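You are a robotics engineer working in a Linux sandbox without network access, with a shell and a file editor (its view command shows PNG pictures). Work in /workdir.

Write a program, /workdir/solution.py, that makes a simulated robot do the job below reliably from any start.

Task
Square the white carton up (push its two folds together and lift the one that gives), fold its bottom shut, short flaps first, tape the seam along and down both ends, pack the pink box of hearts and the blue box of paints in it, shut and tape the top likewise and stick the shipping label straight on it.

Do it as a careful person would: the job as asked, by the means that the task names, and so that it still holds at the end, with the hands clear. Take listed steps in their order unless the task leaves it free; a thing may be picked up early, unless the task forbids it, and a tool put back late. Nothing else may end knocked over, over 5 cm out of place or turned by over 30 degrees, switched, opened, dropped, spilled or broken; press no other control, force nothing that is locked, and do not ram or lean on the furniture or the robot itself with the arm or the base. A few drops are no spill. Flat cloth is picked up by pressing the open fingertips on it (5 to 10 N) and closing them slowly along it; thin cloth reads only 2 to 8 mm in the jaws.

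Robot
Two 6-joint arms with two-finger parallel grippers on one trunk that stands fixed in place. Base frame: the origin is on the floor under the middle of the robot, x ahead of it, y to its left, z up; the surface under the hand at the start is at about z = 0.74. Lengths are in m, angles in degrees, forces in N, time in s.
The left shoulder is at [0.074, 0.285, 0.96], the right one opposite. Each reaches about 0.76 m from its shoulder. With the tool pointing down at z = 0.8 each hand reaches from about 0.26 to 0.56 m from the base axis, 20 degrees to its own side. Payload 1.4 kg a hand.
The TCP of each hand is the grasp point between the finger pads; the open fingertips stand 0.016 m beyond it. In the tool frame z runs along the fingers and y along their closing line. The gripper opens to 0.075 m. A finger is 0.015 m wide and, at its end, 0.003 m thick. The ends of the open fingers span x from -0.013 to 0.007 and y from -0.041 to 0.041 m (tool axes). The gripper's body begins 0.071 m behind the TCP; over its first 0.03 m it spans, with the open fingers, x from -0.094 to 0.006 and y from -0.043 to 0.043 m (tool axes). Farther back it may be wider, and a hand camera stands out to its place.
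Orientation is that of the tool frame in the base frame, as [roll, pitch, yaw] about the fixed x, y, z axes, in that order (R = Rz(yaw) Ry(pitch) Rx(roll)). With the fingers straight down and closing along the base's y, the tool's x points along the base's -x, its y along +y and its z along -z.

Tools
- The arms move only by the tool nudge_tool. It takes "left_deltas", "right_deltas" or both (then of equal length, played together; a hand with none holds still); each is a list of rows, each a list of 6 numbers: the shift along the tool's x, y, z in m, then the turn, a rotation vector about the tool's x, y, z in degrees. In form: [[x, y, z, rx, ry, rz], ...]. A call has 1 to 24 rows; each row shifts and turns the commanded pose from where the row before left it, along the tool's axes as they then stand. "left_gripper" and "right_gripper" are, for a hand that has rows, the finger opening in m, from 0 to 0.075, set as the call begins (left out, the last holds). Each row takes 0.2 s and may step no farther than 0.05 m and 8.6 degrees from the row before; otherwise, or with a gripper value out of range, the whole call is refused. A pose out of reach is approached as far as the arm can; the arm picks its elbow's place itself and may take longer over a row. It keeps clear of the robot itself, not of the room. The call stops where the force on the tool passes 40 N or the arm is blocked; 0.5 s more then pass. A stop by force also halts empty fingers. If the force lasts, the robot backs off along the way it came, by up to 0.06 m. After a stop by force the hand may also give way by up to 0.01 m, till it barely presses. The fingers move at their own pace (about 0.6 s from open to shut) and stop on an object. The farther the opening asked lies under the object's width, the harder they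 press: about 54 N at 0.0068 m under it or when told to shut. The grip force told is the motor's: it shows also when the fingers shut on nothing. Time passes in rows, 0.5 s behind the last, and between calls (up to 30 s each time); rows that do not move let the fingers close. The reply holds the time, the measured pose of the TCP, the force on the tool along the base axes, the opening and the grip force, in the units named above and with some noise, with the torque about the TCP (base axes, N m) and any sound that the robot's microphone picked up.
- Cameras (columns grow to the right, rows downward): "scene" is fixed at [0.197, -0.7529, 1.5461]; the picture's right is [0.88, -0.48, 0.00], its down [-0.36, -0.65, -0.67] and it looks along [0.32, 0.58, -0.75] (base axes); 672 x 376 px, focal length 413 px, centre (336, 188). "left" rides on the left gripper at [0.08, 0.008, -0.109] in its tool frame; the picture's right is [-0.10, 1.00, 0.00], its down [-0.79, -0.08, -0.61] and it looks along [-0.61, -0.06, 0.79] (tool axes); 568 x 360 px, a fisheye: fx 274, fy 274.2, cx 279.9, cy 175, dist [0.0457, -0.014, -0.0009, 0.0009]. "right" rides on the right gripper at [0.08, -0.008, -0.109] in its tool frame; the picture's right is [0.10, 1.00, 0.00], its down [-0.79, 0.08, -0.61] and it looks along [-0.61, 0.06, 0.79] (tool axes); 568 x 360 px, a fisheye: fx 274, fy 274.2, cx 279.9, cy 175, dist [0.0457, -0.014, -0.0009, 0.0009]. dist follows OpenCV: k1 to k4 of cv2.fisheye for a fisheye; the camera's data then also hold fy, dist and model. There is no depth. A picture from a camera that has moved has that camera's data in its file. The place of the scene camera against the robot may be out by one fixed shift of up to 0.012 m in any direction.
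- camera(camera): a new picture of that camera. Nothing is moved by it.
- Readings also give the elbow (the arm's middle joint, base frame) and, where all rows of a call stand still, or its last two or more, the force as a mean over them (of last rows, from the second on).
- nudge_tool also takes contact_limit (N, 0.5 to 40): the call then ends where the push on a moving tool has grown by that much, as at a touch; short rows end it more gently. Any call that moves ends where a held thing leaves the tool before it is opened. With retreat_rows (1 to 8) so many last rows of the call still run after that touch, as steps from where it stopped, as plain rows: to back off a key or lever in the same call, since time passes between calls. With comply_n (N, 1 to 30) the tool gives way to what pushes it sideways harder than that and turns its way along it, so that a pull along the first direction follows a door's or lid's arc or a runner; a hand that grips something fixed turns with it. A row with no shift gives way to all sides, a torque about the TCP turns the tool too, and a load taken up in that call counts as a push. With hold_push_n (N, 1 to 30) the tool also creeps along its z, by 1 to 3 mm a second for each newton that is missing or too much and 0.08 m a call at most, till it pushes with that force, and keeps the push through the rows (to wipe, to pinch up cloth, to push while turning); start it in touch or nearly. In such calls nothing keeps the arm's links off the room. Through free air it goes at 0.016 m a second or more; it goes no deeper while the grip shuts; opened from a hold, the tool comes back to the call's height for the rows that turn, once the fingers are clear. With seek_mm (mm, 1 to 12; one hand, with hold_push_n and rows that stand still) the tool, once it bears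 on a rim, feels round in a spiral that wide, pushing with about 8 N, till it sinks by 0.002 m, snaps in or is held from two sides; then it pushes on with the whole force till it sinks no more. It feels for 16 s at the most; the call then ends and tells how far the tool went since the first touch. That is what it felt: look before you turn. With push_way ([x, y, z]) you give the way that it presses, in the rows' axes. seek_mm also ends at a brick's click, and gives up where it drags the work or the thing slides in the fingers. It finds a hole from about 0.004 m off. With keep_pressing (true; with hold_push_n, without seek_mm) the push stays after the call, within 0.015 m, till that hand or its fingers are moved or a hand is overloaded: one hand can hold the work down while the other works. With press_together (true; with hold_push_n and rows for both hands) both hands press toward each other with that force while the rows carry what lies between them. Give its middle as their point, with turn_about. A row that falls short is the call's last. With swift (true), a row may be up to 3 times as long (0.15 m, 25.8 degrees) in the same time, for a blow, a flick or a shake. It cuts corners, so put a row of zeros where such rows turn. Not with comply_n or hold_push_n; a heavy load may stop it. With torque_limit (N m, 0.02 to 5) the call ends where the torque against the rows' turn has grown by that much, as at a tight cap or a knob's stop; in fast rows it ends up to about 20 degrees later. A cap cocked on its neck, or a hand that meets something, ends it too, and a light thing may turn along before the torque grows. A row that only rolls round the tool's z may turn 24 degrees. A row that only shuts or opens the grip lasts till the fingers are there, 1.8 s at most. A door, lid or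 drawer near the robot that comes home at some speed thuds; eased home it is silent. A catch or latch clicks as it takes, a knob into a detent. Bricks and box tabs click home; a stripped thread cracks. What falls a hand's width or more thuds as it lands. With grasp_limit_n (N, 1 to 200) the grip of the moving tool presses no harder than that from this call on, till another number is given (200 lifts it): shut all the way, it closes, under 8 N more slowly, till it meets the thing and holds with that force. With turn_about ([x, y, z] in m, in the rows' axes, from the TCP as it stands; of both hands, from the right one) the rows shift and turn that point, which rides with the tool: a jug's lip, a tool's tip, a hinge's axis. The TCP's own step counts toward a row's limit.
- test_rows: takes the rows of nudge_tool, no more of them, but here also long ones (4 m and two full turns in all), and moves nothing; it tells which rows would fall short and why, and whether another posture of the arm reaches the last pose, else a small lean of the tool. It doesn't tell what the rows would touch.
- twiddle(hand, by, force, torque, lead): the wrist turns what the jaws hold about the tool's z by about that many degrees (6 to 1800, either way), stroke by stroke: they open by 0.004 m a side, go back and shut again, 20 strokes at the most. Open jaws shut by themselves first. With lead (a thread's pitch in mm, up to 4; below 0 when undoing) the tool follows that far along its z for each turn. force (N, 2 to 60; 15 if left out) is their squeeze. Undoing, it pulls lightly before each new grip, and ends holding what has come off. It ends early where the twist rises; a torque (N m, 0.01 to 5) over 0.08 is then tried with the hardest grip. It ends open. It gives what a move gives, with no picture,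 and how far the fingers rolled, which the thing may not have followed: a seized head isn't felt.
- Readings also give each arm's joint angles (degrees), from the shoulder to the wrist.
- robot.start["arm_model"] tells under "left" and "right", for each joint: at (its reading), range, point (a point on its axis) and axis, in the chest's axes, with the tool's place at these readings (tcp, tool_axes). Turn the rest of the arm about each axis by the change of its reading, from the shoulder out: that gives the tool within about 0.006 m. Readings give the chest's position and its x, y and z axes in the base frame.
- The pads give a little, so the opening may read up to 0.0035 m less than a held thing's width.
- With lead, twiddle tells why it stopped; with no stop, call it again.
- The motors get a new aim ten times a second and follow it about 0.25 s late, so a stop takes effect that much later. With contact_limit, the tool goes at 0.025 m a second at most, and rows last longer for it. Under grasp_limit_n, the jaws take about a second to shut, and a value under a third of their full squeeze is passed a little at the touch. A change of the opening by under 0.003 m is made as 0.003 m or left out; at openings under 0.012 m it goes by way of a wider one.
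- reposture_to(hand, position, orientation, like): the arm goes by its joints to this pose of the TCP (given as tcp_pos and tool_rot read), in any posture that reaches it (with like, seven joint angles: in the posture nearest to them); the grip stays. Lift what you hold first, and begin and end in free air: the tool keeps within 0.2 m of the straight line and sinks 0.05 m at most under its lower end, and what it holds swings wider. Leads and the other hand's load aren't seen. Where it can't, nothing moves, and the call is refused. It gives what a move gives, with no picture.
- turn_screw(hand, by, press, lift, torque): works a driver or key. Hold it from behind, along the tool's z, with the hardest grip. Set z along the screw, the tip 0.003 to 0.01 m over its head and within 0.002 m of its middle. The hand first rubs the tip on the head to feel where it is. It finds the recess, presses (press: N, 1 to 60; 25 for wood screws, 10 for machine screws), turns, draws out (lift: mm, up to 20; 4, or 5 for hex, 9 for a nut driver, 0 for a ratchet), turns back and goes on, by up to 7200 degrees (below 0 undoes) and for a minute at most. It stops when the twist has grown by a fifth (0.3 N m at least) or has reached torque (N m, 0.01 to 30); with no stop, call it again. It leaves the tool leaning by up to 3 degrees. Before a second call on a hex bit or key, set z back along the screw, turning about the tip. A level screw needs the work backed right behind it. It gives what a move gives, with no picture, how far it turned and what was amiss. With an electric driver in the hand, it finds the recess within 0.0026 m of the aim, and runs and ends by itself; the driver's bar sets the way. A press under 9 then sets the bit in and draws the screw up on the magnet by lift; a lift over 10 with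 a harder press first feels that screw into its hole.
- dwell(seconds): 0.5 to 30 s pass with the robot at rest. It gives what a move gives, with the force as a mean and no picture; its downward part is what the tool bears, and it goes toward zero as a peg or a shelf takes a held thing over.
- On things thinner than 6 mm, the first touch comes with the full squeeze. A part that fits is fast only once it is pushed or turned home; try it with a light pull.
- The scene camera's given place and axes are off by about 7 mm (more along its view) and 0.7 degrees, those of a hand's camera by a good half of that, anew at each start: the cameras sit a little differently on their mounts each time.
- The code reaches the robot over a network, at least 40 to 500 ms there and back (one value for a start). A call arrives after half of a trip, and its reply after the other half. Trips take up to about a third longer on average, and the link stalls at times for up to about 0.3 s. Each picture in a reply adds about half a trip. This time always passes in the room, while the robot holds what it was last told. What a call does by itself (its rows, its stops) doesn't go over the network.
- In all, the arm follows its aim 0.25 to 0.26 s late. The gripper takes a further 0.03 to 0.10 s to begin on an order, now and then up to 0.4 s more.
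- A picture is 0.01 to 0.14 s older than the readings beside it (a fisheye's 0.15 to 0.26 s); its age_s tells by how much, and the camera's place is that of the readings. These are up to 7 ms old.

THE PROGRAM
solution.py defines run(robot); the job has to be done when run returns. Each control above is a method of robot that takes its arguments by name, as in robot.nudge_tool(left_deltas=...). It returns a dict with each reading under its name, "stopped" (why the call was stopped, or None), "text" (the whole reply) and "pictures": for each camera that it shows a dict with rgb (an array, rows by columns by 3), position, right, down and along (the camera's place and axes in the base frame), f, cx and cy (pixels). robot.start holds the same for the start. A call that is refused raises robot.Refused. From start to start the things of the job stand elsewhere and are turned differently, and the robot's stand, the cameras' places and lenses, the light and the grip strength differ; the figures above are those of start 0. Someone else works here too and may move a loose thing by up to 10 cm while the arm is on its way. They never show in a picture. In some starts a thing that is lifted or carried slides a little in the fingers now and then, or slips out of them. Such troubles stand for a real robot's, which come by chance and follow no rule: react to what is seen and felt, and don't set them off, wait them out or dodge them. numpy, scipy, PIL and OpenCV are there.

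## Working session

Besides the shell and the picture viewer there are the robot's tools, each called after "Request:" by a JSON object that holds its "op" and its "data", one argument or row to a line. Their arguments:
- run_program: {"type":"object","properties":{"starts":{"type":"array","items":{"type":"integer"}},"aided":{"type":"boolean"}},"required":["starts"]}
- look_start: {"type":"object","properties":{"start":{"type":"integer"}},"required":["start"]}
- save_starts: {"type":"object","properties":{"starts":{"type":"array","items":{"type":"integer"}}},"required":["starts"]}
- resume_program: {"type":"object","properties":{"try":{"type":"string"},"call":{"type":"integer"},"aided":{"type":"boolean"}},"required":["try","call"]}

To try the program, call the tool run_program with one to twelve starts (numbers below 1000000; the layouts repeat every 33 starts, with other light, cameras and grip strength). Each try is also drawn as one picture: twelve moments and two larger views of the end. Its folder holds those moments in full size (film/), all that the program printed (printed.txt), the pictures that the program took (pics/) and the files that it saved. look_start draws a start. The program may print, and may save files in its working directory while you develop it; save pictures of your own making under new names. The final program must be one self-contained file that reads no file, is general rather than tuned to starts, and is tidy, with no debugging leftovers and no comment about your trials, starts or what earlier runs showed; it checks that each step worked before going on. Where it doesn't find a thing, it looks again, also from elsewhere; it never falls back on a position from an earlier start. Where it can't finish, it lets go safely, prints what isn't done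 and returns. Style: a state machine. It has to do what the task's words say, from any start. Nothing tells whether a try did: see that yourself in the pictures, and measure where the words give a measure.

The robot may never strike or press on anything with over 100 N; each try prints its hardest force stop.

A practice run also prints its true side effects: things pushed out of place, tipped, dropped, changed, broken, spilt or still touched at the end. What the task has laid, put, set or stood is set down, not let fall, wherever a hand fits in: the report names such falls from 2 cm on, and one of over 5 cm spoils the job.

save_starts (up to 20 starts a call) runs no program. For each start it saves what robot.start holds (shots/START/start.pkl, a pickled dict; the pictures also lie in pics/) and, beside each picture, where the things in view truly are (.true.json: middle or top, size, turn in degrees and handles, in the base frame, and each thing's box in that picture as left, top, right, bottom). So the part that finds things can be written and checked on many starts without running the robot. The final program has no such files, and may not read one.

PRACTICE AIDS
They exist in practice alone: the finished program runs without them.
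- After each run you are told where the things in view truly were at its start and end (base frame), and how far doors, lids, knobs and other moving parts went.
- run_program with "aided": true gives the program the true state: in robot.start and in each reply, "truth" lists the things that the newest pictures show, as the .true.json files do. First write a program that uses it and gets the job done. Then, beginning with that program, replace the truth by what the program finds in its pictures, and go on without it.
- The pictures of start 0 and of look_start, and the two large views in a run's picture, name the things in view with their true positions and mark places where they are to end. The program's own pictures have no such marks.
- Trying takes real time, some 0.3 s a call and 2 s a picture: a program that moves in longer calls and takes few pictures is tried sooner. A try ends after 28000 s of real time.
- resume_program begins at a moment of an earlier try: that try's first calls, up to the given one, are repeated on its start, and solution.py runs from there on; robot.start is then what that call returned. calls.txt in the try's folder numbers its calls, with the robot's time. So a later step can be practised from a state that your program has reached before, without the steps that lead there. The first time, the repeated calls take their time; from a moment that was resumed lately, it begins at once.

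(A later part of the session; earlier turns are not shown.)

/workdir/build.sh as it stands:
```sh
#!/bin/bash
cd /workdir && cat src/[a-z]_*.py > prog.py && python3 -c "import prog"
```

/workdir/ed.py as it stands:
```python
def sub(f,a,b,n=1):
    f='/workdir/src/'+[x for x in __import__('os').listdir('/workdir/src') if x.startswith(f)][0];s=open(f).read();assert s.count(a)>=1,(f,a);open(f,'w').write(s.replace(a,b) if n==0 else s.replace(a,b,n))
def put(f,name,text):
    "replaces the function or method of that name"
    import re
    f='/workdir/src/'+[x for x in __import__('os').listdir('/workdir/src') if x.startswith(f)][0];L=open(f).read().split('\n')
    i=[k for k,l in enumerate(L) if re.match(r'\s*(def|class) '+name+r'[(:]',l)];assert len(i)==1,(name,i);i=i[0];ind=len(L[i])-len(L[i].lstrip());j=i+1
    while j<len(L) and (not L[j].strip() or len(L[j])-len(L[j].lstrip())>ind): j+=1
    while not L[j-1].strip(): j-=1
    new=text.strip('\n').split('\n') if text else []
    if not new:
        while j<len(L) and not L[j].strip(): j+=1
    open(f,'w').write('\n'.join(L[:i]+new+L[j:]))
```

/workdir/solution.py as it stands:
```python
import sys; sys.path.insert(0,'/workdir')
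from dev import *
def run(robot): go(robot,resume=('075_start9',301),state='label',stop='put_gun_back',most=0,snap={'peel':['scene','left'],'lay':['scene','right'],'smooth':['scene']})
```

```bash
cd /workdir && cat src/j_closing.py src/k_label.py; cat dev.py
```

```text
# ---------------------------------------------------------------- folding and taping

def on_flaps(carton, up, press=0.0, roll=0.0, tilt=45):
    """The left fingertips on both long flaps."""
    return Aim(carton.at(-0.024, 0, up), tool(carton.state[2], tilt, roll), force=-press * Z)


def press_flaps(rig, carton):
    """The left fingertips, which straddle both long flaps, press them shut."""
    for up, press, gap in ((0.02, 6, 0.06), (0.008, 9, 0.044)):
        rig.move(left=on_flaps(carton, up, press), jaws={'left': gap}, gain=0)
    rig.move(left=on_flaps(carton, 0.005).pushing(-14 * Z, Z), gain=0, times=2)
    if rig.left.point()[2] > carton.rim[2] + 0.02:
        raise Setback('the long flaps do not go down')


class Folding:
    """Folds the upper flaps in. The walls give more easily than the flaps, so a hand always steadies them."""

    def __init__(self, scene):
        self.scene, self.rig = scene, scene.rig
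        self.left, self.right = self.rig.left, self.rig.right

    @staticmethod
    def pad(R, way, gap):
        """The tip of the finger whose pad faces along a way."""
        return TIP - np.sign(way @ R[:, 1]) * gap / 2 * Y

    def push_flap(self, arm, hinge, way, R):
        """Folds a short flap with a finger's pad, while the other hand bears against the push."""
        at, other = self.pad(R, way, 0.06), self.rig.other(arm)
        hold = other.aim

        def both(angle):
            push = 4.5 * min(1, 0.3 + angle / 30) * (cos(angle) * way - sin(angle) * Z)
            return {arm.name: Aim(hinge + 0.05 * (sin(angle) * way + cos(angle) * Z), R, at, push),
                    other.name: hold.pushing(hold.force - 3 * np.clip(min(angle / 15, 1.2 * cos(angle)), 0, 1) * way)}

        self.rig.move(**{arm.name: Aim(hinge - 0.02 * way + 0.052 * Z, R, at)}, jaws={arm.name: 0.06})
        for angles in np.array_split(np.linspace(0, 112, 13), 3):
            self.rig.move(**in_step(*map(both, angles)), gain=0.3)
        end = arm.here(at)
        self.rig.move(**{arm.name: [end.by(0.02 * Z), replace(end, p=at_height(end.p, hinge[2] + 0.06))],
                         other.name: hold}, free=True)

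    @staticmethod
    def end_hinges(carton):
        """The hinges of the short flaps, each with the way the hand is turned there."""
        forward = tool(carton.state[2] + 90, 20)
        return [(carton.at(side * (HALF_LENGTH - CARD / 2), 0, -0.004), R)
                for side, R in ((-1, turn(carton.v, -22) @ forward), (1, forward @ turn(Y, -8)))]

    def hover(self, carton):
        (left_hinge, left_R), (right_hinge, right_R) = self.end_hinges(carton)
        self.rig.travel(Aim(left_hinge + 0.095 * Z - 0.02 * carton.u, left_R, self.pad(left_R, carton.u, 0.06)),
                        Aim(right_hinge + 0.095 * Z, right_R), jaws=dict.fromkeys(SIDES, 0.06))

    def short_flaps(self, carton):
        rig, u = self.rig, carton.u
        (left_hinge, left_R), (right_hinge, right_R) = self.end_hinges(carton)
        pinch = Aim(right_hinge + 0.035 * Z, right_R)
        self.hover(carton)
        rig.move(right=pinch, times=2)
        rig.grip(right=0)
        rig.move(right=pinch.pushing(-3 * Z), gain=0)
        self.push_flap(self.left, left_hinge, u, left_R)
        stop = Aim(left_hinge - 0.004 * u - 0.015 * Z, left_R)
        rig.move(left=[stop.by(0.065 * Z - 0.036 * u), stop.by(-0.021 * u)], jaws={'left': 0}, free=True)
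        rig.move(left=stop)
        rig.move(right=pinch.by(0.01 * Z), gain=0, jaws={'right': 0.06}, still=4)
        self.push_flap(self.right, right_hinge, -u, right_R)
        rig.move([stop.by(0.005 * Z - 0.026 * u), stop.by(0.075 * Z - 0.046 * u)], pinch.by(0.055 * Z + 0.04 * u),
                 free=True)

    @staticmethod
    def straddle(carton, name, roll, gap, inset=0.014, up=0.0, press=0.0):
        """Jaws round the end of a long flap, the inner finger on the short flap. Rolling them folds the long one."""
        side, tilt = SIDES[name], 68
        roll = max(roll, 15) if name == 'right' else roll
        level = tool(azimuth(side * carton.u) + 0.15 * roll * (name == 'left'), tilt)
        at = vec(0.007, -np.sign(side * carton.v @ level[:, 1]) * gap / 2, 0.016 - 0.035 / sin(tilt))
        return Aim(carton.at(-side * LENGTH / 2, side * (0.071 - inset), up - 0.002 + 0.008 * sin(roll)),
                   level @ turn(Z, roll), at, -press * Z, Z if press > 3 else None)

    def long_flaps(self, carton):
        """Folds both long flaps over the short ones and presses them right down, so that they stay nearly shut."""
        rig, left, right = self.rig, partial(self.straddle, carton, 'left'), partial(self.straddle, carton, 'right')
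        hold = partial(on_flaps, carton)

        def both(*arguments, **options):
            return left(*arguments, **options), right(*arguments, **options)

        above = both(0, 0.05, 0.025, 0.045)
        rig.travel(*(aim.back(0.075) for aim in above), jaws=dict.fromkeys(SIDES, 0.05))
        rig.move(*(aim.back(0.06) for aim in above))
        rig.move(*above)
        rig.move(*both(0, 0.05, 0.025, press=3), gain=0.3)
        rig.move(*both(0, 0.05, 0.025, press=7), gain=0.5)
        rig.move(*both(0, 0.022, press=7), jaws=dict.fromkeys(SIDES, 0.022), gain=0.5)
        for roll, press in ((20, 7), (40, 7), (58, 5.5), (76, 4.5)):
            rig.move(*both(roll, 0.022, press=press), gain=0.4)
        self.left.trim = np.zeros(6)
        rig.move(left=left(45, 0.03, press=4), jaws={'left': 0.03}, gain=0.3)
        rig.move(left=left(10, 0.05, 0.03, 0.005), jaws={'left': 0.05}, gain=0.3)
        rig.move(left=Aim(carton.at(-0.06, 0.04, 0.056), tool(carton.state[2], 60, -16)), jaws={'left': OPEN}, free=True)
        for aim in (hold(0.054, 0, -16, 55), hold(0.04, 2, -6, 50), hold(0.028, 4)):
            rig.move(left=aim, gain=0.5)
        self.right.trim = np.zeros(6)
        rig.move(right=right(76, 0.034).pushing(-2 * Z, Z), jaws={'right': 0.034}, gain=0)
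        rig.move(right=right(76, 0.034, up=0.003).back(0.06), free=True)
        self.left.trim *= 0.5
        press_flaps(rig, carton)
        rig.move(left=hold(0.03), jaws={'left': OPEN}, free=True)
        rig.move(left=hold(0.08), free=True)


ROLLER_RADIUS, TAPE_DOWN = 0.013, 0.054
ROLLER_AT_WALL = HALF_LENGTH + ROLLER_RADIUS
LEAST_TAPE = vec(0.034, 0.18, 0.034)
LEFT_ASIDE = (0.34, 0.45, 0.98, 25, 40, 0)


class Taping:
    """Runs the gun's roller up the right wall, along the seam and down the left wall of the shut carton.

    The arms cross at the left wall. A choice says how: the slant of the grip, the gun's last pitch,
    and the place (along, across) and turn (bearing, tilt, roll) of the left fingertips that hold the carton down.
    """

    def __init__(self, scene, choice):
        self.rig, self.carton = scene.rig, scene.carton
        self.left, self.right = self.rig.left, self.rig.right
        self.slant, self.pitch = choice[:2]
        self.hold = Aim(self.carton.at(*choice[2:4], 0.003), tool(self.carton.state[2] + choice[4], *choice[5:]))
        self.grip = gun_grasp(ZERO, self.slant, True).R

    @classmethod
    def planned(cls, scene):
        choice, _ = refine(lambda trial: -cls(scene, trial).leeway(), vec(0, 82, 0.02, -0.03, 30, 26, -60),
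                           vec(-12, 76, -0.02, -0.045, -10, 10, -90), vec(18, 85, 0.05, 0.01, 80, 31, 0), scene.rig.random)
        return cls(scene, choice)

    def leeway(self):
        """How well the joints keep in their range and the arms clear of each other; 1 is enough."""
        left, right, wall = self.left, self.right, ROLLER_AT_WALL
        alone = [self.roller(*pose) for pose in ((wall + 0.02, -0.06, -15), (0.06, 0.015, -12), (-0.06, 0.015, 40),
                                                 (-0.14, -0.05, 26))]
        crossed = [self.roller(-0.086, 0.015, self.pitch, (-1.5, -7)), self.roller(0.01 - wall, -TAPE_DOWN, self.pitch, (5, 0))]
        rights, lefts = (np.array([q for aim in aims for q in (arm.angles(aim), arm.motor_angles(arm.angles(aim), aim))])
                         for arm, aims in ((right, crossed), (left, [self.hold.pushing(-13 * Z)])))
        holder = left.spheres(lefts, 0)
        gun = [placed(GRIPS['gun'].load.spheres, aim.tcp - aim.R @ self.grip[2] * (GUN_HEIGHT - TABLE), aim.R @ self.grip.T)
               for aim in crossed]
        terms = vec(right.margin(*alone, *crossed) / 4, left.margin(self.hold) / 4,
                    sphere_gap(holder[:, None], right.spheres(rights, 0.022)).min() / 0.012,
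                    sphere_gap(holder[0], np.array(gun)).min() / 0.012)
        return -np.log(np.exp(-2 * terms).sum()) / 2

    def roller(self, along, up, pitch, push=(0, 0), soft=None):
        """The roller's middle by the carton's rim. The gun points down, pitched toward the right."""
        u = self.carton.u
        gun = frame(-self.carton.v, sin(pitch) * u - cos(pitch) * Z)
        return Aim(self.carton.at(along, 0, up), gun @ self.grip, GUN_ROLLER @ self.grip, push[0] * u + push[1] * Z, soft)

    def roll(self, *arguments, gain=0.5, **options):
        """Moves the roller slowly; tells where it has got to, along the seam and above the rim."""
        self.rig.move(right=self.roller(*arguments, **options), gain=gain, step=0.008, angle=4)
        return np.array([self.carton.u, Z]) @ (self.right.point(self.right.aim.at) - self.carton.rim)

    def hold_flaps(self):
        rig, hold = self.rig, partial(on_flaps, self.carton)
        rig.travel(hold(0.09), self.roller(0.2, 0.03, -15), jaws={'left': OPEN})
        rig.move(left=hold(0.066), times=2)
        rig.move(left=hold(0.03, 3), gain=0.2)
        press_flaps(rig, self.carton)

    def up_right_wall(self):
        """The roller is already rising as it meets the wall, since rolling back would cut the tape."""
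        u, wall = self.carton.u, ROLLER_AT_WALL
        for out, below in ((0.025, 0.014), (0.02, 0.012), (0.012, 0.006)):
            self.roll(wall + out, -TAPE_DOWN - below, -15)
        self.roll(wall, -TAPE_DOWN + 0.004, -15, (-5, 0), gain=0.2)
        for up in (-0.032, -0.014):
            along, _ = self.roll(wall, up, -15, (-5, 0), u, gain=0.3)
        self.roll(along, -0.008, -15, (-1.5, 0), gain=0.3)
        if not any(self.roll(along, 0.018, -15, (0, 1), gain=0.7)[1] > 0.014 for _ in range(4)):
            raise Setback('the roller does not get over the rim')
        self.roll(along - 0.02, 0.018, -15, (-1, 0))
        self.roll(along - 0.025, 0.015, -15, (0, -10), gain=0.3)
        self.roll(0.06, 0.015, -12, (-1.5, -10), Z)

    def along_seam(self):
        here = self.left.here()
        self.rig.move(left=[here.by(0.02 * Z), here.by(0.04 * Z - 0.15 * self.carton.u)], free=True)
        self.rig.travel(left=pose_aim(LEFT_ASIDE), jaws={'left': 0})
        for along, pitch in ((0.03, -5), (-0.005, 5), (-0.035, 20), (-0.06, 40), (-0.078, 60), (-0.086, self.pitch)):
            self.roll(along, 0.015, pitch, (-1.5, -10 if pitch < 50 else -7), Z)

    def down_left_wall(self):
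        rig, hold, pitch, wall, u = self.rig, self.hold, self.pitch, ROLLER_AT_WALL, self.carton.u
        rig.travel(left=hold.by(0.03 * Z))
        rig.move(left=hold.by(0.012 * Z))
        rig.move(left=hold.pushing(-5 * Z), gain=0)
        rig.move(left=self.left.here().pushing(-2 * u - 13 * Z), gain=0)
        top = (self.right.point(self.right.aim.at) - self.carton.rim)[2]
        for goal in np.arange(-0.094, -0.14, -0.006):
            along, up = self.roll(goal, top, pitch, (-1, -5), gain=0)
            if up < top - 0.005:
                break
        if not any(self.roll(min(along, -wall), -0.016, pitch, (0, -0.5), gain=0.4)[1] < -0.009 for _ in range(4)):
            raise Setback('the roller does not get over the rim')
        for goal, push in ((-0.022, 3), (-0.028, 5), (-0.04, 5), (-0.05, 5), (-TAPE_DOWN, 5)):
            along, up = self.roll(-wall, goal, pitch, (push, -1.5), u, gain=0.3)
            if up > goal + 0.02:
                raise Setback('the roller does not get down the wall')
        self.roll(along, up, pitch, (0, -1), gain=0)
        rig.move(left=hold.by(0.03 * Z), free=True)
        rig.travel(left=pose_aim(LEFT_ASIDE))
        return along

    def cut(self, along):
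        """Pitches the blade against the tape, then takes the gun away."""
        self.rig.heard = ''
        self.rig.move(right=[self.roller(along - 0.004, -TAPE_DOWN, pitch) for pitch in (60, 45, 30)], free=True)
        for out, up in ((0.02, -0.05), (0.02, 0.06), (0.05, 0.11)):
            if up < 0.1 or 'snap' not in self.rig.heard:
                self.rig.move(right=self.roller(along - out, up, 26), free=True)
        if 'snap' not in self.rig.heard:
            raise Setback('the tape is not cut')

    def lay(self):
        self.hold_flaps()
        self.up_right_wall()
        self.along_seam()
        self.cut(self.down_left_wall())


# ---------------------------------------------------------------- the label

BITE = 0.017  # how far the fingertips reach over the label's free end
LABEL_ACROSS = -0.028


def label_pinch(place, z, bend, swing, roll):
    """Flat jaws on the label's near end, bent down toward its far end and swung round in their own plane."""
    tip = at_height(place, z) - (LABEL[0] / 2 - BITE + 0.01 * abs(sin(swing))) * heading(place[2])
    return Aim(tip, turn(Z, place[2]) @ turn(Y, bend) @ turn(Z, swing) @ tool(0, 90, roll))


class Labelling:
    """The left hand peels the label off and lays it on the carton; the right hand presses it down."""

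    def __init__(self, scene):
        self.scene, self.rig = scene, scene.rig
        self.left, self.right = self.rig.left, self.rig.right
        self.hold = None

    def goal(self):
        carton = self.scene.carton
        return at_height(carton.at(0, LABEL_ACROSS), carton.state[2])

    def cost(self, aim, ignore):
        return self.scene.aim_cost(self.left, [aim, aim.back(0.04)], 0.03, [ignore])

    def plan(self):
        """The pinch on the feeder, and the bend, swing and roll of the jaws on the carton."""
        plans = []
        for swing, roll in product(range(-40, 41, 10), (90, -90)):
            taking = [(self.cost(aim, 'label') + bend / 15, aim) for bend in range(15, 61, 5)
                      for aim in [label_pinch(self.scene.places['label'], TABLE + FEEDER[2], bend, swing, roll)]]
            laying = [(self.cost(label_pinch(self.goal(), self.scene.carton.rim[2], bend, swing, roll), 'carton')
                       + bend / 15, bend) for bend in range(25, 51, 5)]
            (cost, pinch), (more, bend) = min(taking, key=lambda pair: pair[0]), min(laying)
            plans.append((cost + more + abs(swing) / 30, pinch, (bend, swing, roll)))
        self.best = min(p[0] for p in plans)
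        return cheapest(plans, 'the label is out of reach')

    def peel(self):
        rig = self.rig
        rig.travel(right=rest('right'))
        for _ in range(4):
            views = []
            for _ in range(2):
                views = self.scene.look_again(self.left, at_height(self.scene.places['label'], TABLE + FEEDER[2]), views)
            place = self.scene.find('label', [self.left], views)
            pinch, self.hold = self.plan()
            rig.travel(left=pinch.back(0.045), jaws={'left': 0.03})
            if self.scene.still_at('label', place, 0.012, [self.left]):
                break
        else:
            raise Setback('the label does not keep still')
        rig.move(left=pinch.back(0.025), times=2)
        rig.move(left=pinch, times=2, step=0.01)
        rig.grip(left=0)
        way = heading(place[2])
        for up, back in ((0.01, 0.004), (0.025, 0.01), (0.05, 0.02), (0.09, 0.03)):
            rig.move(left=pinch.by(up * Z - back * way), gain=0, step=0.008)

    def dab(self, along, gap):
        carton = self.scene.carton
        aim = self.right.eased(Aim(carton.at(along, LABEL_ACROSS), tool(carton.state[2] + 180, 8)))
        self.rig.move(right=aim.by(0.015 * Z), jaws={'right': gap})
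        self.rig.move(right=aim.pushing(-6 * Z), gain=0, step=0.008)
        return aim

    def lay(self):
        rig, carton = self.rig, self.scene.carton
        aim, u = label_pinch(self.goal(), carton.rim[2] + 0.006, *self.hold), carton.u
        rig.travel(aim.by(0.09 * Z + 0.012 * u), Aim(carton.at(0.09, LABEL_ACROSS, 0.05), tool(carton.state[2] + 180, 15)))
        rig.move(left=aim.by(0.06 * Z + 0.012 * u), times=2)
        for up, ahead in ((0.04, 0.01), (0.02, 0.004), (0, 0)):
            rig.move(left=aim.by(up * Z + ahead * u), step=0.006)
        for along in (0.035, 0.01):
            press = self.dab(along, 0.036)
            if along > 0.02:
                rig.move(right=press.by(0.015 * Z), gain=0)
        rig.move(left=aim.by(0.005 * Z), jaws={'left': 0.012}, gain=0, still=4)
        rig.move(left=aim.by(0.005 * Z).back(0.025), gain=0, step=0.006)
        rig.move(left=aim.by(0.02 * Z).back(0.07), gain=0)
        rig.move(right=press.by(0.015 * Z), gain=0)
        rig.travel(left=rest('left'))

    def smooth(self):
        for along in (-0.005, -0.022, -0.039, 0.022, 0.039):
            self.rig.move(right=self.dab(along, 0.036).by(0.015 * Z), gain=0)
        self.rig.move(right=self.right.aim.by(0.04 * Z), free=True)
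"dev harness: logs, pickles the job at each state, resumes"
import prog,pickle,sys,os,copy,traceback
from prog import *
np.set_printoptions(precision=3,suppress=True,linewidth=200)
S=dict(n=0,truth={},job=None,fresh={},t=0)
def log(*a):
    with open('log.txt','a') as f: print(*a,file=f)
def brief(T):
    o=[]
    for n,t in T.items():
        if 'now' in t and n.startswith('white'):
            w=n.split()
            if len(w)>4 and abs(t['now'])<1.5: continue
            if len(w)==4 and w[2]!='back': continue
            o.append(w[2][0].upper()+(w[3][0] if len(w)>4 else 'W')+'=%.0f'%t['now'])
    s=' '.join(sorted(o,key=lambda a:(a[1],a[0])))
    if 'white carton' in T: t=T['white carton'];s+=" |%d %d %d"%tuple(round(x*1e3) for x in t['centre'])+f" y{t['yaw']:.0f} t{t['tilt']}"
    if S.get('state')=='label' and 'shipping label' in T: t=T['shipping label'];s=s[s.find('|'):]+" L%d %d %d"%tuple(round(x*1e3) for x in t['centre'])+f" y{t['yaw']:.0f} t{t['tilt']} z{t['foot_top_z']}"
    return s
def push(a):
    "force at the aim point, from the joints' deflection"
    rd=inverse(a.side,*a.reading)[0];tau=STIFFNESS*(inverse(a.side,*a.command)[0]-rd-a.friction*a.sense)-a.work_torque(a.q,None)
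    Jp=jacobian(a.side,a.q,a.point(a.aim.at))[:3];w=1/np.array([0.4,1.0,1.2,0.15,0.1,0.1])
    return np.linalg.lstsq(Jp.T*w[:,None],tau*w,rcond=None)[0]
def where():
    fr=[f for f in traceback.extract_stack() if f.filename.endswith(('prog.py','solution.py')) and f.name not in('call','send','move','travel','grip','look','work','enter','run','after_stop','<lambda>','<listcomp>')]
    return '/'.join(f.name for f in fr[-2:])+':%d'%fr[-1].lineno if fr else ''
class Robot:
    def __init__(s,r): s.r=r;s.start=r.start;s.Refused=r.Refused;s.see(r.start)
    def see(s,reply):
        if 'truth' in reply:
            S['fresh']={t['name']:t for t in reply['truth']};S['truth'].update(S['fresh'])
    def __getattr__(s,name):
        def f(**k):
            try: reply=getattr(s.r,name)(**k)
            except s.r.Refused as e: log('REFUSED',e);raise
            S['n']+=1;s.see(reply);S['t']=reply.get('time_s',S['t']);S['hands']=[h for h in SIDES if h+'_deltas' in k]
            if name=='camera': log(f"#{S['n']} pic {k['camera']} {where()}")
            return reply
        return f
_call=Rig.call;_send=Rig.send
def call(rig,control,**k):
    reply=_call(rig,control,**k);S['reply']=reply
    S.setdefault('odd',[]).extend(l[:150] for l in reply['text'].split('\n') if not l.startswith(('left_','right_','time_s','chest','left joints','right joints','stops so')))
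    return reply
def send(rig,poses,jaws,**k):
    r=_send(rig,poses,jaws,**k);o=[]
    for h in poses:
        a=rig.arms[h];A=a.aim;c=poses[h][-1];d=norm(c[0]-a.reading[0])
        lag=f" L{d*1e3:.0f}/{np.abs(inverse(a.side,*c)[0]-inverse(a.side,*a.reading)[0]).max():.0f}" if d>0.04 else ''
        o.append(f"{h[0]} e{((a.point(A.at)-A.p)*1000).round().astype(int).tolist()} {norm(turn_between(A.R,a.R)):.0f}d F{push(a).round().astype(int).tolist()} R{norm(np.array(S['reply'][h+'_contact_force'])):.0f} g{a.gap*1e3:.0f}{lag}".replace(', ',' '))
    odd=S.pop('odd',[])
    A=list(rig.arms.values());cm=[arm_spheres(a.side,inverse(a.side,*(poses[a.name][-1] if a.name in poses else a.command))[0],hand_spheres(a.gap)) for a in A];ms=[arm_spheres(a.side,inverse(a.side,*a.reading)[0],hand_spheres(a.gap)) for a in A]
    G=[sphere_gap(a,b)*1e3 for a,b in((ms[0],ms[1]),(ms[0],cm[1]),(cm[0],ms[1]),(cm[0],cm[1]))]
    if min(G)<35: o.append('G%.0f/%.0f/%.0f/%.0f'%tuple(G))
    log(f"#{S['n']} {S['t']:.0f}s {where()}",' '.join(o),brief(S['fresh']),*(['>>',odd] if odd else []))
    for k,cams in S.get('snap',{}).items():
        if k in where() and 'look' not in where() and not any(f.name=='travel' for f in traceback.extract_stack()):
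            for cam in cams: rig.look(cam)
    return r
Rig.call=call;Rig.send=send
_look=Rig.look
def look(rig,camera):
    v=_look(rig,camera);v.n=S['n'];v.truth=dict(S['fresh'])
    c=copy.copy(v);c.rgb=cv2.imencode('.png',v.rgb)[1];c.free=cv2.imencode('.png',v.free)[1]
    with open('views.pkl','ab') as f: pickle.dump(c,f)
    return v
Rig.look=look
def views(run):
    out=[]
    with open(f'/workdir/runs/{run}/views.pkl','rb') as f:
        while True:
            try: v=pickle.load(f)
            except EOFError: return out
            v.rgb=cv2.imdecode(v.rgb,-1);v.free=cv2.imdecode(v.free,-1);out.append(v)
def save(job,state):
    r=job.rig.robot;job.rig.robot=None
    pickle.dump((job,state,S['truth']),open(f"job_{S['n']}.pkl",'wb'));job.rig.robot=r
def load(run,n=None):
    import glob
    if n is None: n=max(int(f.split('_')[-1][:-4]) for f in glob.glob(f'/workdir/runs/{run}/job_*.pkl'))
    return pickle.load(open(f'/workdir/runs/{run}/job_{n}.pkl','rb'))
class Halt(BaseException): pass
def halt(): raise Halt
def go(robot,resume=None,stop=None,state=None,then=None,cls=None,most=9,snap={}):
    S['snap']=snap
    cls=cls or Job;r=Robot(robot)
    if resume:
        job,st,T=load(*resume);job.__class__=cls;job.rig.robot=r;S['n']=resume[1];S['truth']={**T,**S['truth']};state=state or st
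    else: job=cls(r)
    job.scene.__dict__.setdefault('packed',[]);job.__dict__.setdefault('gun_home',getattr(job.gun,'home',None))
    S['job']=job;_enter=cls.enter
    def enter(self,st):
        S['state']=st;save(self,st);msg=f"== #{S['n']} {S['t']:.0f}s {st}";log(msg)
        if st==stop: raise Halt
        try: return _enter(self,st)
        except Setback as e: log('!! SETBACK',where(),e,'line',traceback.extract_tb(e.__traceback__)[-1].lineno);S['bad']=S.get('bad',0)+1;(S['bad']>most) and (save(self,None),halt());raise
    cls.enter=enter
    try: job.work(state or 'survey');save(job,None)
    except Halt: pass
    except Exception: log(traceback.format_exc());print(traceback.format_exc()[-120:]);save(job,None);return
    if then: then(job);save(job,None)
_fit=prog.fit
def fit(shape,guess,spread,views,colour,*a,**k):
    f=_fit(shape,guess,spread,views,colour,*a,**k)
    if S['job']: log(f"   fit {colour} {''.join(v.camera[0] for v in views)[:6]} s{f.support:.2f}",(f.state*np.r_[1e3,1e3,np.ones(len(f.state)-2)]).round(0).astype(int).tolist(),'+-',(f.doubt*np.r_[1e3,1e3,np.ones(len(f.state)-2)]).round(1).tolist()[:4])
    return f
prog.fit=fit
```

```bash
cd /workdir && python3 - <<'E'
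from ed import *
sub('k',"        self.best = min(p[0] for p in plans)\n","")
E
./build.sh && ./rs "" "" "most=2" && cat solution.py
```

```text
import sys; sys.path.insert(0,'/workdir')
from dev import *
def run(robot): go(robot,most=2)
```

Request:
{"op": "run_program", "data": {
  "starts": [9,1,4],
  "aided": true
}}

```text
start 9: the program ran to its end; ended at 287 s after 173 calls; force stops 0; side effects: none; picture: runs/087_start9/film.png
truly, at the start (base frame, m): pink box of hearts middle [0.503, 0.27, 0.76], turned 41.0 degrees; white carton inside top [0.473, -0.012, 0.813], turned -112.0 degrees; blue box of paints middle [0.37, 0.251, 0.757], turned -12.0 degrees; shipping label middle [0.655, 0.244, 0.815], turned -65.0 degrees; white carton back bottom flap middle [0.381, -0.126, 0.751], turned to 0.0 degrees (shut 90.0, open 0.0); white carton right bottom flap middle [0.374, -0.155, 0.744], turned to -0.0 degrees (shut 90.0, open 0.0); white carton front bottom flap middle [0.434, 0.004, 0.742], turned to 0.0 degrees (shut 90.0, open 0.0); white carton left bottom flap middle [0.449, 0.03, 0.748], turned to 0.0 degrees (shut 90.0, open 0.0); white carton back wall middle [0.461, -0.158, 0.751], turned to 178.0 degrees (shut 90.0, open 0.0); white carton right wall middle [0.45, -0.187, 0.744], turned to 2.0 degrees (shut 90.0, open 0.0); white carton left wall middle [0.526, -0.001, 0.748], turned to 2.0 degrees (shut 90.0, open 0.0); white carton back top flap middle [0.541, -0.191, 0.751], turned to 0.0 degrees (shut 90.0, open 0.0); white carton right top flap middle [0.526, -0.217, 0.744], turned to -0.0 degrees (shut 90.0, open 0.0); white carton front top flap middle [0.594, -0.061, 0.742], turned to 0.0 degrees (shut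 90.0, open 0.0); white carton left top flap middle [0.602, -0.032, 0.748], turned to 0.0 degrees (shut 90.0, open 0.0); label feeder middle [0.685, 0.258, 0.777], turned -65.0 degrees
truly, at the end (base frame, m): white carton middle [0.323, -0.077, 0.861], turned -83.0 degrees; pink box of hearts middle [0.352, 0.406, 0.76], turned 19.0 degrees; white carton inside top [0.394, -0.068, 0.906], turned -83.0 degrees; blue box of paints middle [0.449, 0.362, 0.757], turned -161.0 degrees; shipping label middle [0.655, 0.244, 0.815], turned -65.0 degrees; white carton left bottom flap middle [0.384, 0.0, 0.927], turned to 57.5 degrees (shut 90.0, open 0.0); white carton right bottom flap middle [0.404, -0.14, 0.924], turned to 64.1 degrees (shut 90.0, open 0.0); white carton front bottom flap middle [0.322, -0.077, 0.948], turned to -1.4 degrees (shut 90.0, open 0.0); white carton left wall middle [0.382, 0.03, 0.861], turned to 87.1 degrees (shut 90.0, open 0.0); white carton back bottom flap middle [0.467, -0.066, 0.948], turned to -1.4 degrees (shut 90.0, open 0.0); white carton right wall middle [0.407, -0.172, 0.861], turned to 87.1 degrees (shut 90.0, open 0.0); white carton back wall middle [0.466, -0.066, 0.861], turned to 92.9 degrees (shut 90.0, open 0.0); white carton left top flap middle [0.382, 0.03, 0.779], turned to 0.0 degrees (shut 90.0, open 0.0); white carton right top flap middle [0.407, -0.172, 0.779], turned to -0.0 degrees (shut 90.0, open 0.0); white carton front top flap middle [0.323, -0.077, 0.775], turned to 1.1 degrees (shut 90.0, open 0.0); white carton back top flap middle [0.466, -0.066, 0.775], turned to 0.4 degrees (shut 90.0, open 0.0)
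truly, parts that move: white carton back bottom flap turns from 90 (shut) to 0 (open) degrees: 0 at the start, -3.1 to 0 on the way, -1.4 at the end; white carton right bottom flap turns from 90 (shut) to 0 (open) degrees: -0 at the start, -0.1 to 123.1 on the way, 64.1 at the end; white carton front bottom flap turns from 90 (shut) to 0 (open) degrees: 0 at the start, -7.2 to 0.4 on the way, -1.4 at the end; white carton left bottom flap turns from 90 (shut) to 0 (open) degrees: 0 at the start, 0 to 109.9 on the way, 57.5 at the end; white carton back wall turns from 90 (shut) to 0 (open) degrees: 178 at the start, 45 to 178 on the way, 92.9 at the end; white carton right wall turns from 90 (shut) to 0 (open) degrees: 2 at the start, 2 to 135 on the way, 87.1 at the end; white carton left wall turns from 90 (shut) to 0 (open) degrees: 2 at the start, 2 to 135 on the way, 87.1 at the end; white carton back top flap turns from 90 (shut) to 0 (open) degrees: 0 at the start, 0 to 2.3 on the way, 0.4 at the end
fold_long_flaps: the right hand cannot reach [ 0.36 -0.31  1.  ]
fold_long_flaps: the right hand cannot reach [ 0.36 -0.27  1.02]

start 1: the program ran to its end; ended at 292 s after 171 calls; force stops 0; side effects: none; picture: runs/087_start1/film.png
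truly, at the start (base frame, m): pink box of hearts middle [0.292, 0.052, 0.76], turned -13.0 degrees; white carton inside top [0.448, -0.078, 0.813], turned -121.0 degrees; blue box of paints middle [0.457, 0.101, 0.757], turned 120.0 degrees; shipping label middle [0.62, 0.117, 0.815], turned -95.0 degrees; white carton back bottom flap middle [0.34, -0.177, 0.751], turned to 0.0 degrees (shut 90.0, open 0.0); white carton right bottom flap middle [0.328, -0.205, 0.744], turned to -0.0 degrees (shut 90.0, open 0.0); white carton back wall middle [0.414, -0.221, 0.751], turned to 178.0 degrees (shut 90.0, open 0.0); white carton right wall middle [0.399, -0.247, 0.744], turned to 2.0 degrees (shut 90.0, open 0.0); white carton front bottom flap middle [0.412, -0.057, 0.742], turned to 0.0 degrees (shut 90.0, open 0.0); white carton back top flap middle [0.488, -0.265, 0.751], turned to 0.0 degrees (shut 90.0, open 0.0); white carton left bottom flap middle [0.431, -0.033, 0.748], turned to 0.0 degrees (shut 90.0, open 0.0); white carton left wall middle [0.501, -0.075, 0.748], turned to 2.0 degrees (shut 90.0, open 0.0); white carton front top flap middle [0.56, -0.145, 0.742], turned to 0.0 degrees (shut 90.0, open 0.0); white carton left top flap middle [0.572, -0.117, 0.748], turned to 0.0 degrees (shut 90.0, open 0.0); red tape gun middle [0.396, -0.439, 0.769], turned 9.0 degrees; label feeder middle [0.653, 0.114, 0.777], turned -95.0 degrees
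truly, at the end (base frame, m): white carton middle [0.332, -0.074, 0.861], turned -83.0 degrees; pink box of hearts middle [0.274, 0.341, 0.76], turned 36.0 degrees; white carton inside top [0.403, -0.066, 0.906], turned -83.0 degrees; blue box of paints middle [0.239, 0.194, 0.757], turned 0.0 degrees; shipping label middle [0.62, 0.117, 0.815], turned -95.0 degrees; white carton left bottom flap middle [0.393, 0.004, 0.931], turned to 50.8 degrees (shut 90.0, open 0.0); white carton right bottom flap middle [0.413, -0.139, 0.924], turned to 63.2 degrees (shut 90.0, open 0.0); white carton front bottom flap middle [0.331, -0.075, 0.948], turned to -1.4 degrees (shut 90.0, open 0.0); white carton left wall middle [0.391, 0.032, 0.861], turned to 87.0 degrees (shut 90.0, open 0.0); white carton back bottom flap middle [0.476, -0.064, 0.948], turned to -1.4 degrees (shut 90.0, open 0.0); white carton right wall middle [0.415, -0.171, 0.861], turned to 87.0 degrees (shut 90.0, open 0.0); white carton back wall middle [0.475, -0.064, 0.861], turned to 93.0 degrees (shut 90.0, open 0.0); white carton left top flap middle [0.391, 0.031, 0.779], turned to 1.1 degrees (shut 90.0, open 0.0); white carton right top flap middle [0.415, -0.171, 0.779], turned to -0.0 degrees (shut 90.0, open 0.0); white carton front top flap middle [0.332, -0.074, 0.775], turned to 1.1 degrees (shut 90.0, open 0.0); white carton back top flap middle [0.475, -0.064, 0.775], turned to 0.2 degrees (shut 90.0, open 0.0)
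truly, parts that move: white carton back bottom flap turns from 90 (shut) to 0 (open) degrees: 0 at the start, -2.2 to 0 on the way, -1.4 at the end; white carton right bottom flap turns from 90 (shut) to 0 (open) degrees: -0 at the start, -0 to 121.6 on the way, 63.2 at the end; white carton back wall turns from 90 (shut) to 0 (open) degrees: 178 at the start, 45 to 178 on the way, 93 at the end; white carton right wall turns from 90 (shut) to 0 (open) degrees: 2 at the start, 2 to 135 on the way, 87 at the end; white carton front bottom flap turns from 90 (shut) to 0 (open) degrees: 0 at the start, -9.4 to 0.2 on the way, -1.4 at the end; white carton back top flap turns from 90 (shut) to 0 (open) degrees: 0 at the start, 0 to 4.1 on the way, 0.2 at the end; white carton left bottom flap turns from 90 (shut) to 0 (open) degrees: 0 at the start, 0 to 97.7 on the way, 50.8 at the end; white carton left wall turns from 90 (shut) to 0 (open) degrees: 2 at the start, 2 to 135 on the way, 87 at the end
fold_long_flaps: the right hand cannot reach [ 0.37 -0.28  0.99]
fold_long_flaps: the right hand cannot reach [ 0.36 -0.26  1.04]

start 4: the program ran to its end; ended at 605 s after 268 calls; force stops 0; side effects: ro gun is still touched; picture: runs/087_start4/film.png
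truly, at the start (base frame, m): white carton middle [0.48, -0.098, 0.742], turned -79.0 degrees; pink box of hearts middle [0.444, 0.095, 0.76], turned -94.0 degrees; white carton inside top [0.436, -0.106, 0.813], turned -79.0 degrees; blue box of paints middle [0.462, 0.263, 0.757], turned -64.0 degrees; shipping label middle [0.617, 0.244, 0.815], turned -75.0 degrees; white carton left bottom flap middle [0.394, -0.084, 0.748], turned to 0.0 degrees (shut 90.0, open 0.0); white carton front bottom flap middle [0.395, -0.114, 0.742], turned to 0.0 degrees (shut 90.0, open 0.0); white carton left wall middle [0.474, -0.068, 0.748], turned to 2.0 degrees (shut 90.0, open 0.0); white carton back bottom flap middle [0.422, -0.252, 0.751], turned to 0.0 degrees (shut 90.0, open 0.0); white carton right bottom flap middle [0.431, -0.281, 0.744], turned to -0.0 degrees (shut 90.0, open 0.0); white carton back wall middle [0.506, -0.235, 0.751], turned to 178.0 degrees (shut 90.0, open 0.0); white carton left top flap middle [0.555, -0.053, 0.748], turned to 0.0 degrees (shut 90.0, open 0.0); white carton front top flap middle [0.565, -0.082, 0.742], turned to 0.0 degrees (shut 90.0, open 0.0); white carton right wall middle [0.512, -0.265, 0.744], turned to 2.0 degrees (shut 90.0, open 0.0); white carton back top flap middle [0.591, -0.219, 0.751], turned to 0.0 degrees (shut 90.0, open 0.0); red tape gun middle [0.554, -0.425, 0.769], turned 20.0 degrees
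truly, at the end (base frame, m): white carton middle [0.312, -0.084, 0.861], turned -89.0 degrees; pink box of hearts middle [0.456, 0.335, 0.76], turned -144.0 degrees; white carton inside top [0.384, -0.082, 0.906], turned -89.0 degrees; blue box of paints middle [0.356, 0.34, 0.757], turned -162.0 degrees; shipping label middle [0.617, 0.244, 0.815], turned -75.0 degrees; red tape gun middle [0.378, 0.141, 0.99], turned -88.0 degrees; white carton front bottom flap middle [0.348, -0.083, 0.912], turned to 90.3 degrees (shut 90.0, open 0.0); white carton left bottom flap middle [0.382, -0.018, 0.908], turned to 90.0 degrees (shut 90.0, open 0.0); white carton back bottom flap middle [0.42, -0.084, 0.912], turned to 90.2 degrees (shut 90.0, open 0.0); white carton right bottom flap middle [0.387, -0.15, 0.908], turned to 90.0 degrees (shut 90.0, open 0.0); white carton left wall middle [0.382, 0.018, 0.861], turned to 88.7 degrees (shut 90.0, open 0.0); white carton right wall middle [0.387, -0.186, 0.861], turned to 88.7 degrees (shut 90.0, open 0.0); white carton back wall middle [0.456, -0.084, 0.861], turned to 91.3 degrees (shut 90.0, open 0.0); white carton front top flap middle [0.313, -0.084, 0.775], turned to 1.6 degrees (shut 90.0, open 0.0); white carton left top flap middle [0.382, 0.018, 0.779], turned to 0.3 degrees (shut 90.0, open 0.0); white carton right top flap middle [0.387, -0.186, 0.779], turned to 0.0 degrees (shut 90.0, open 0.0)
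truly, parts that move: white carton left bottom flap turns from 90 (shut) to 0 (open) degrees: 0 at the start, 0 to 127.7 on the way, 90 at the end; white carton front bottom flap turns from 90 (shut) to 0 (open) degrees: 0 at the start, -1.7 to 90.3 on the way, 90.3 at the end; white carton left wall turns from 90 (shut) to 0 (open) degrees: 2 at the start, 2 to 135 on the way, 88.7 at the end; white carton back bottom flap turns from 90 (shut) to 0 (open) degrees: 0 at the start, -1.5 to 90.3 on the way, 90.2 at the end; white carton right bottom flap turns from 90 (shut) to 0 (open) degrees: -0 at the start, -0 to 121.3 on the way, 90 at the end; white carton back wall turns from 90 (shut) to 0 (open) degrees: 178 at the start, 45 to 178 on the way, 91.3 at the end; white carton left top flap turns from 90 (shut) to 0 (open) degrees: 0 at the start, -0.1 to 0.4 on the way, 0.3 at the end; white carton front top flap turns from 90 (shut) to 0 (open) degrees: 0 at the start, -1.1 to 5.2 on the way, 1.6 at the end
tape: a hand fell short of its way
recover: a hand fell short of its way
```

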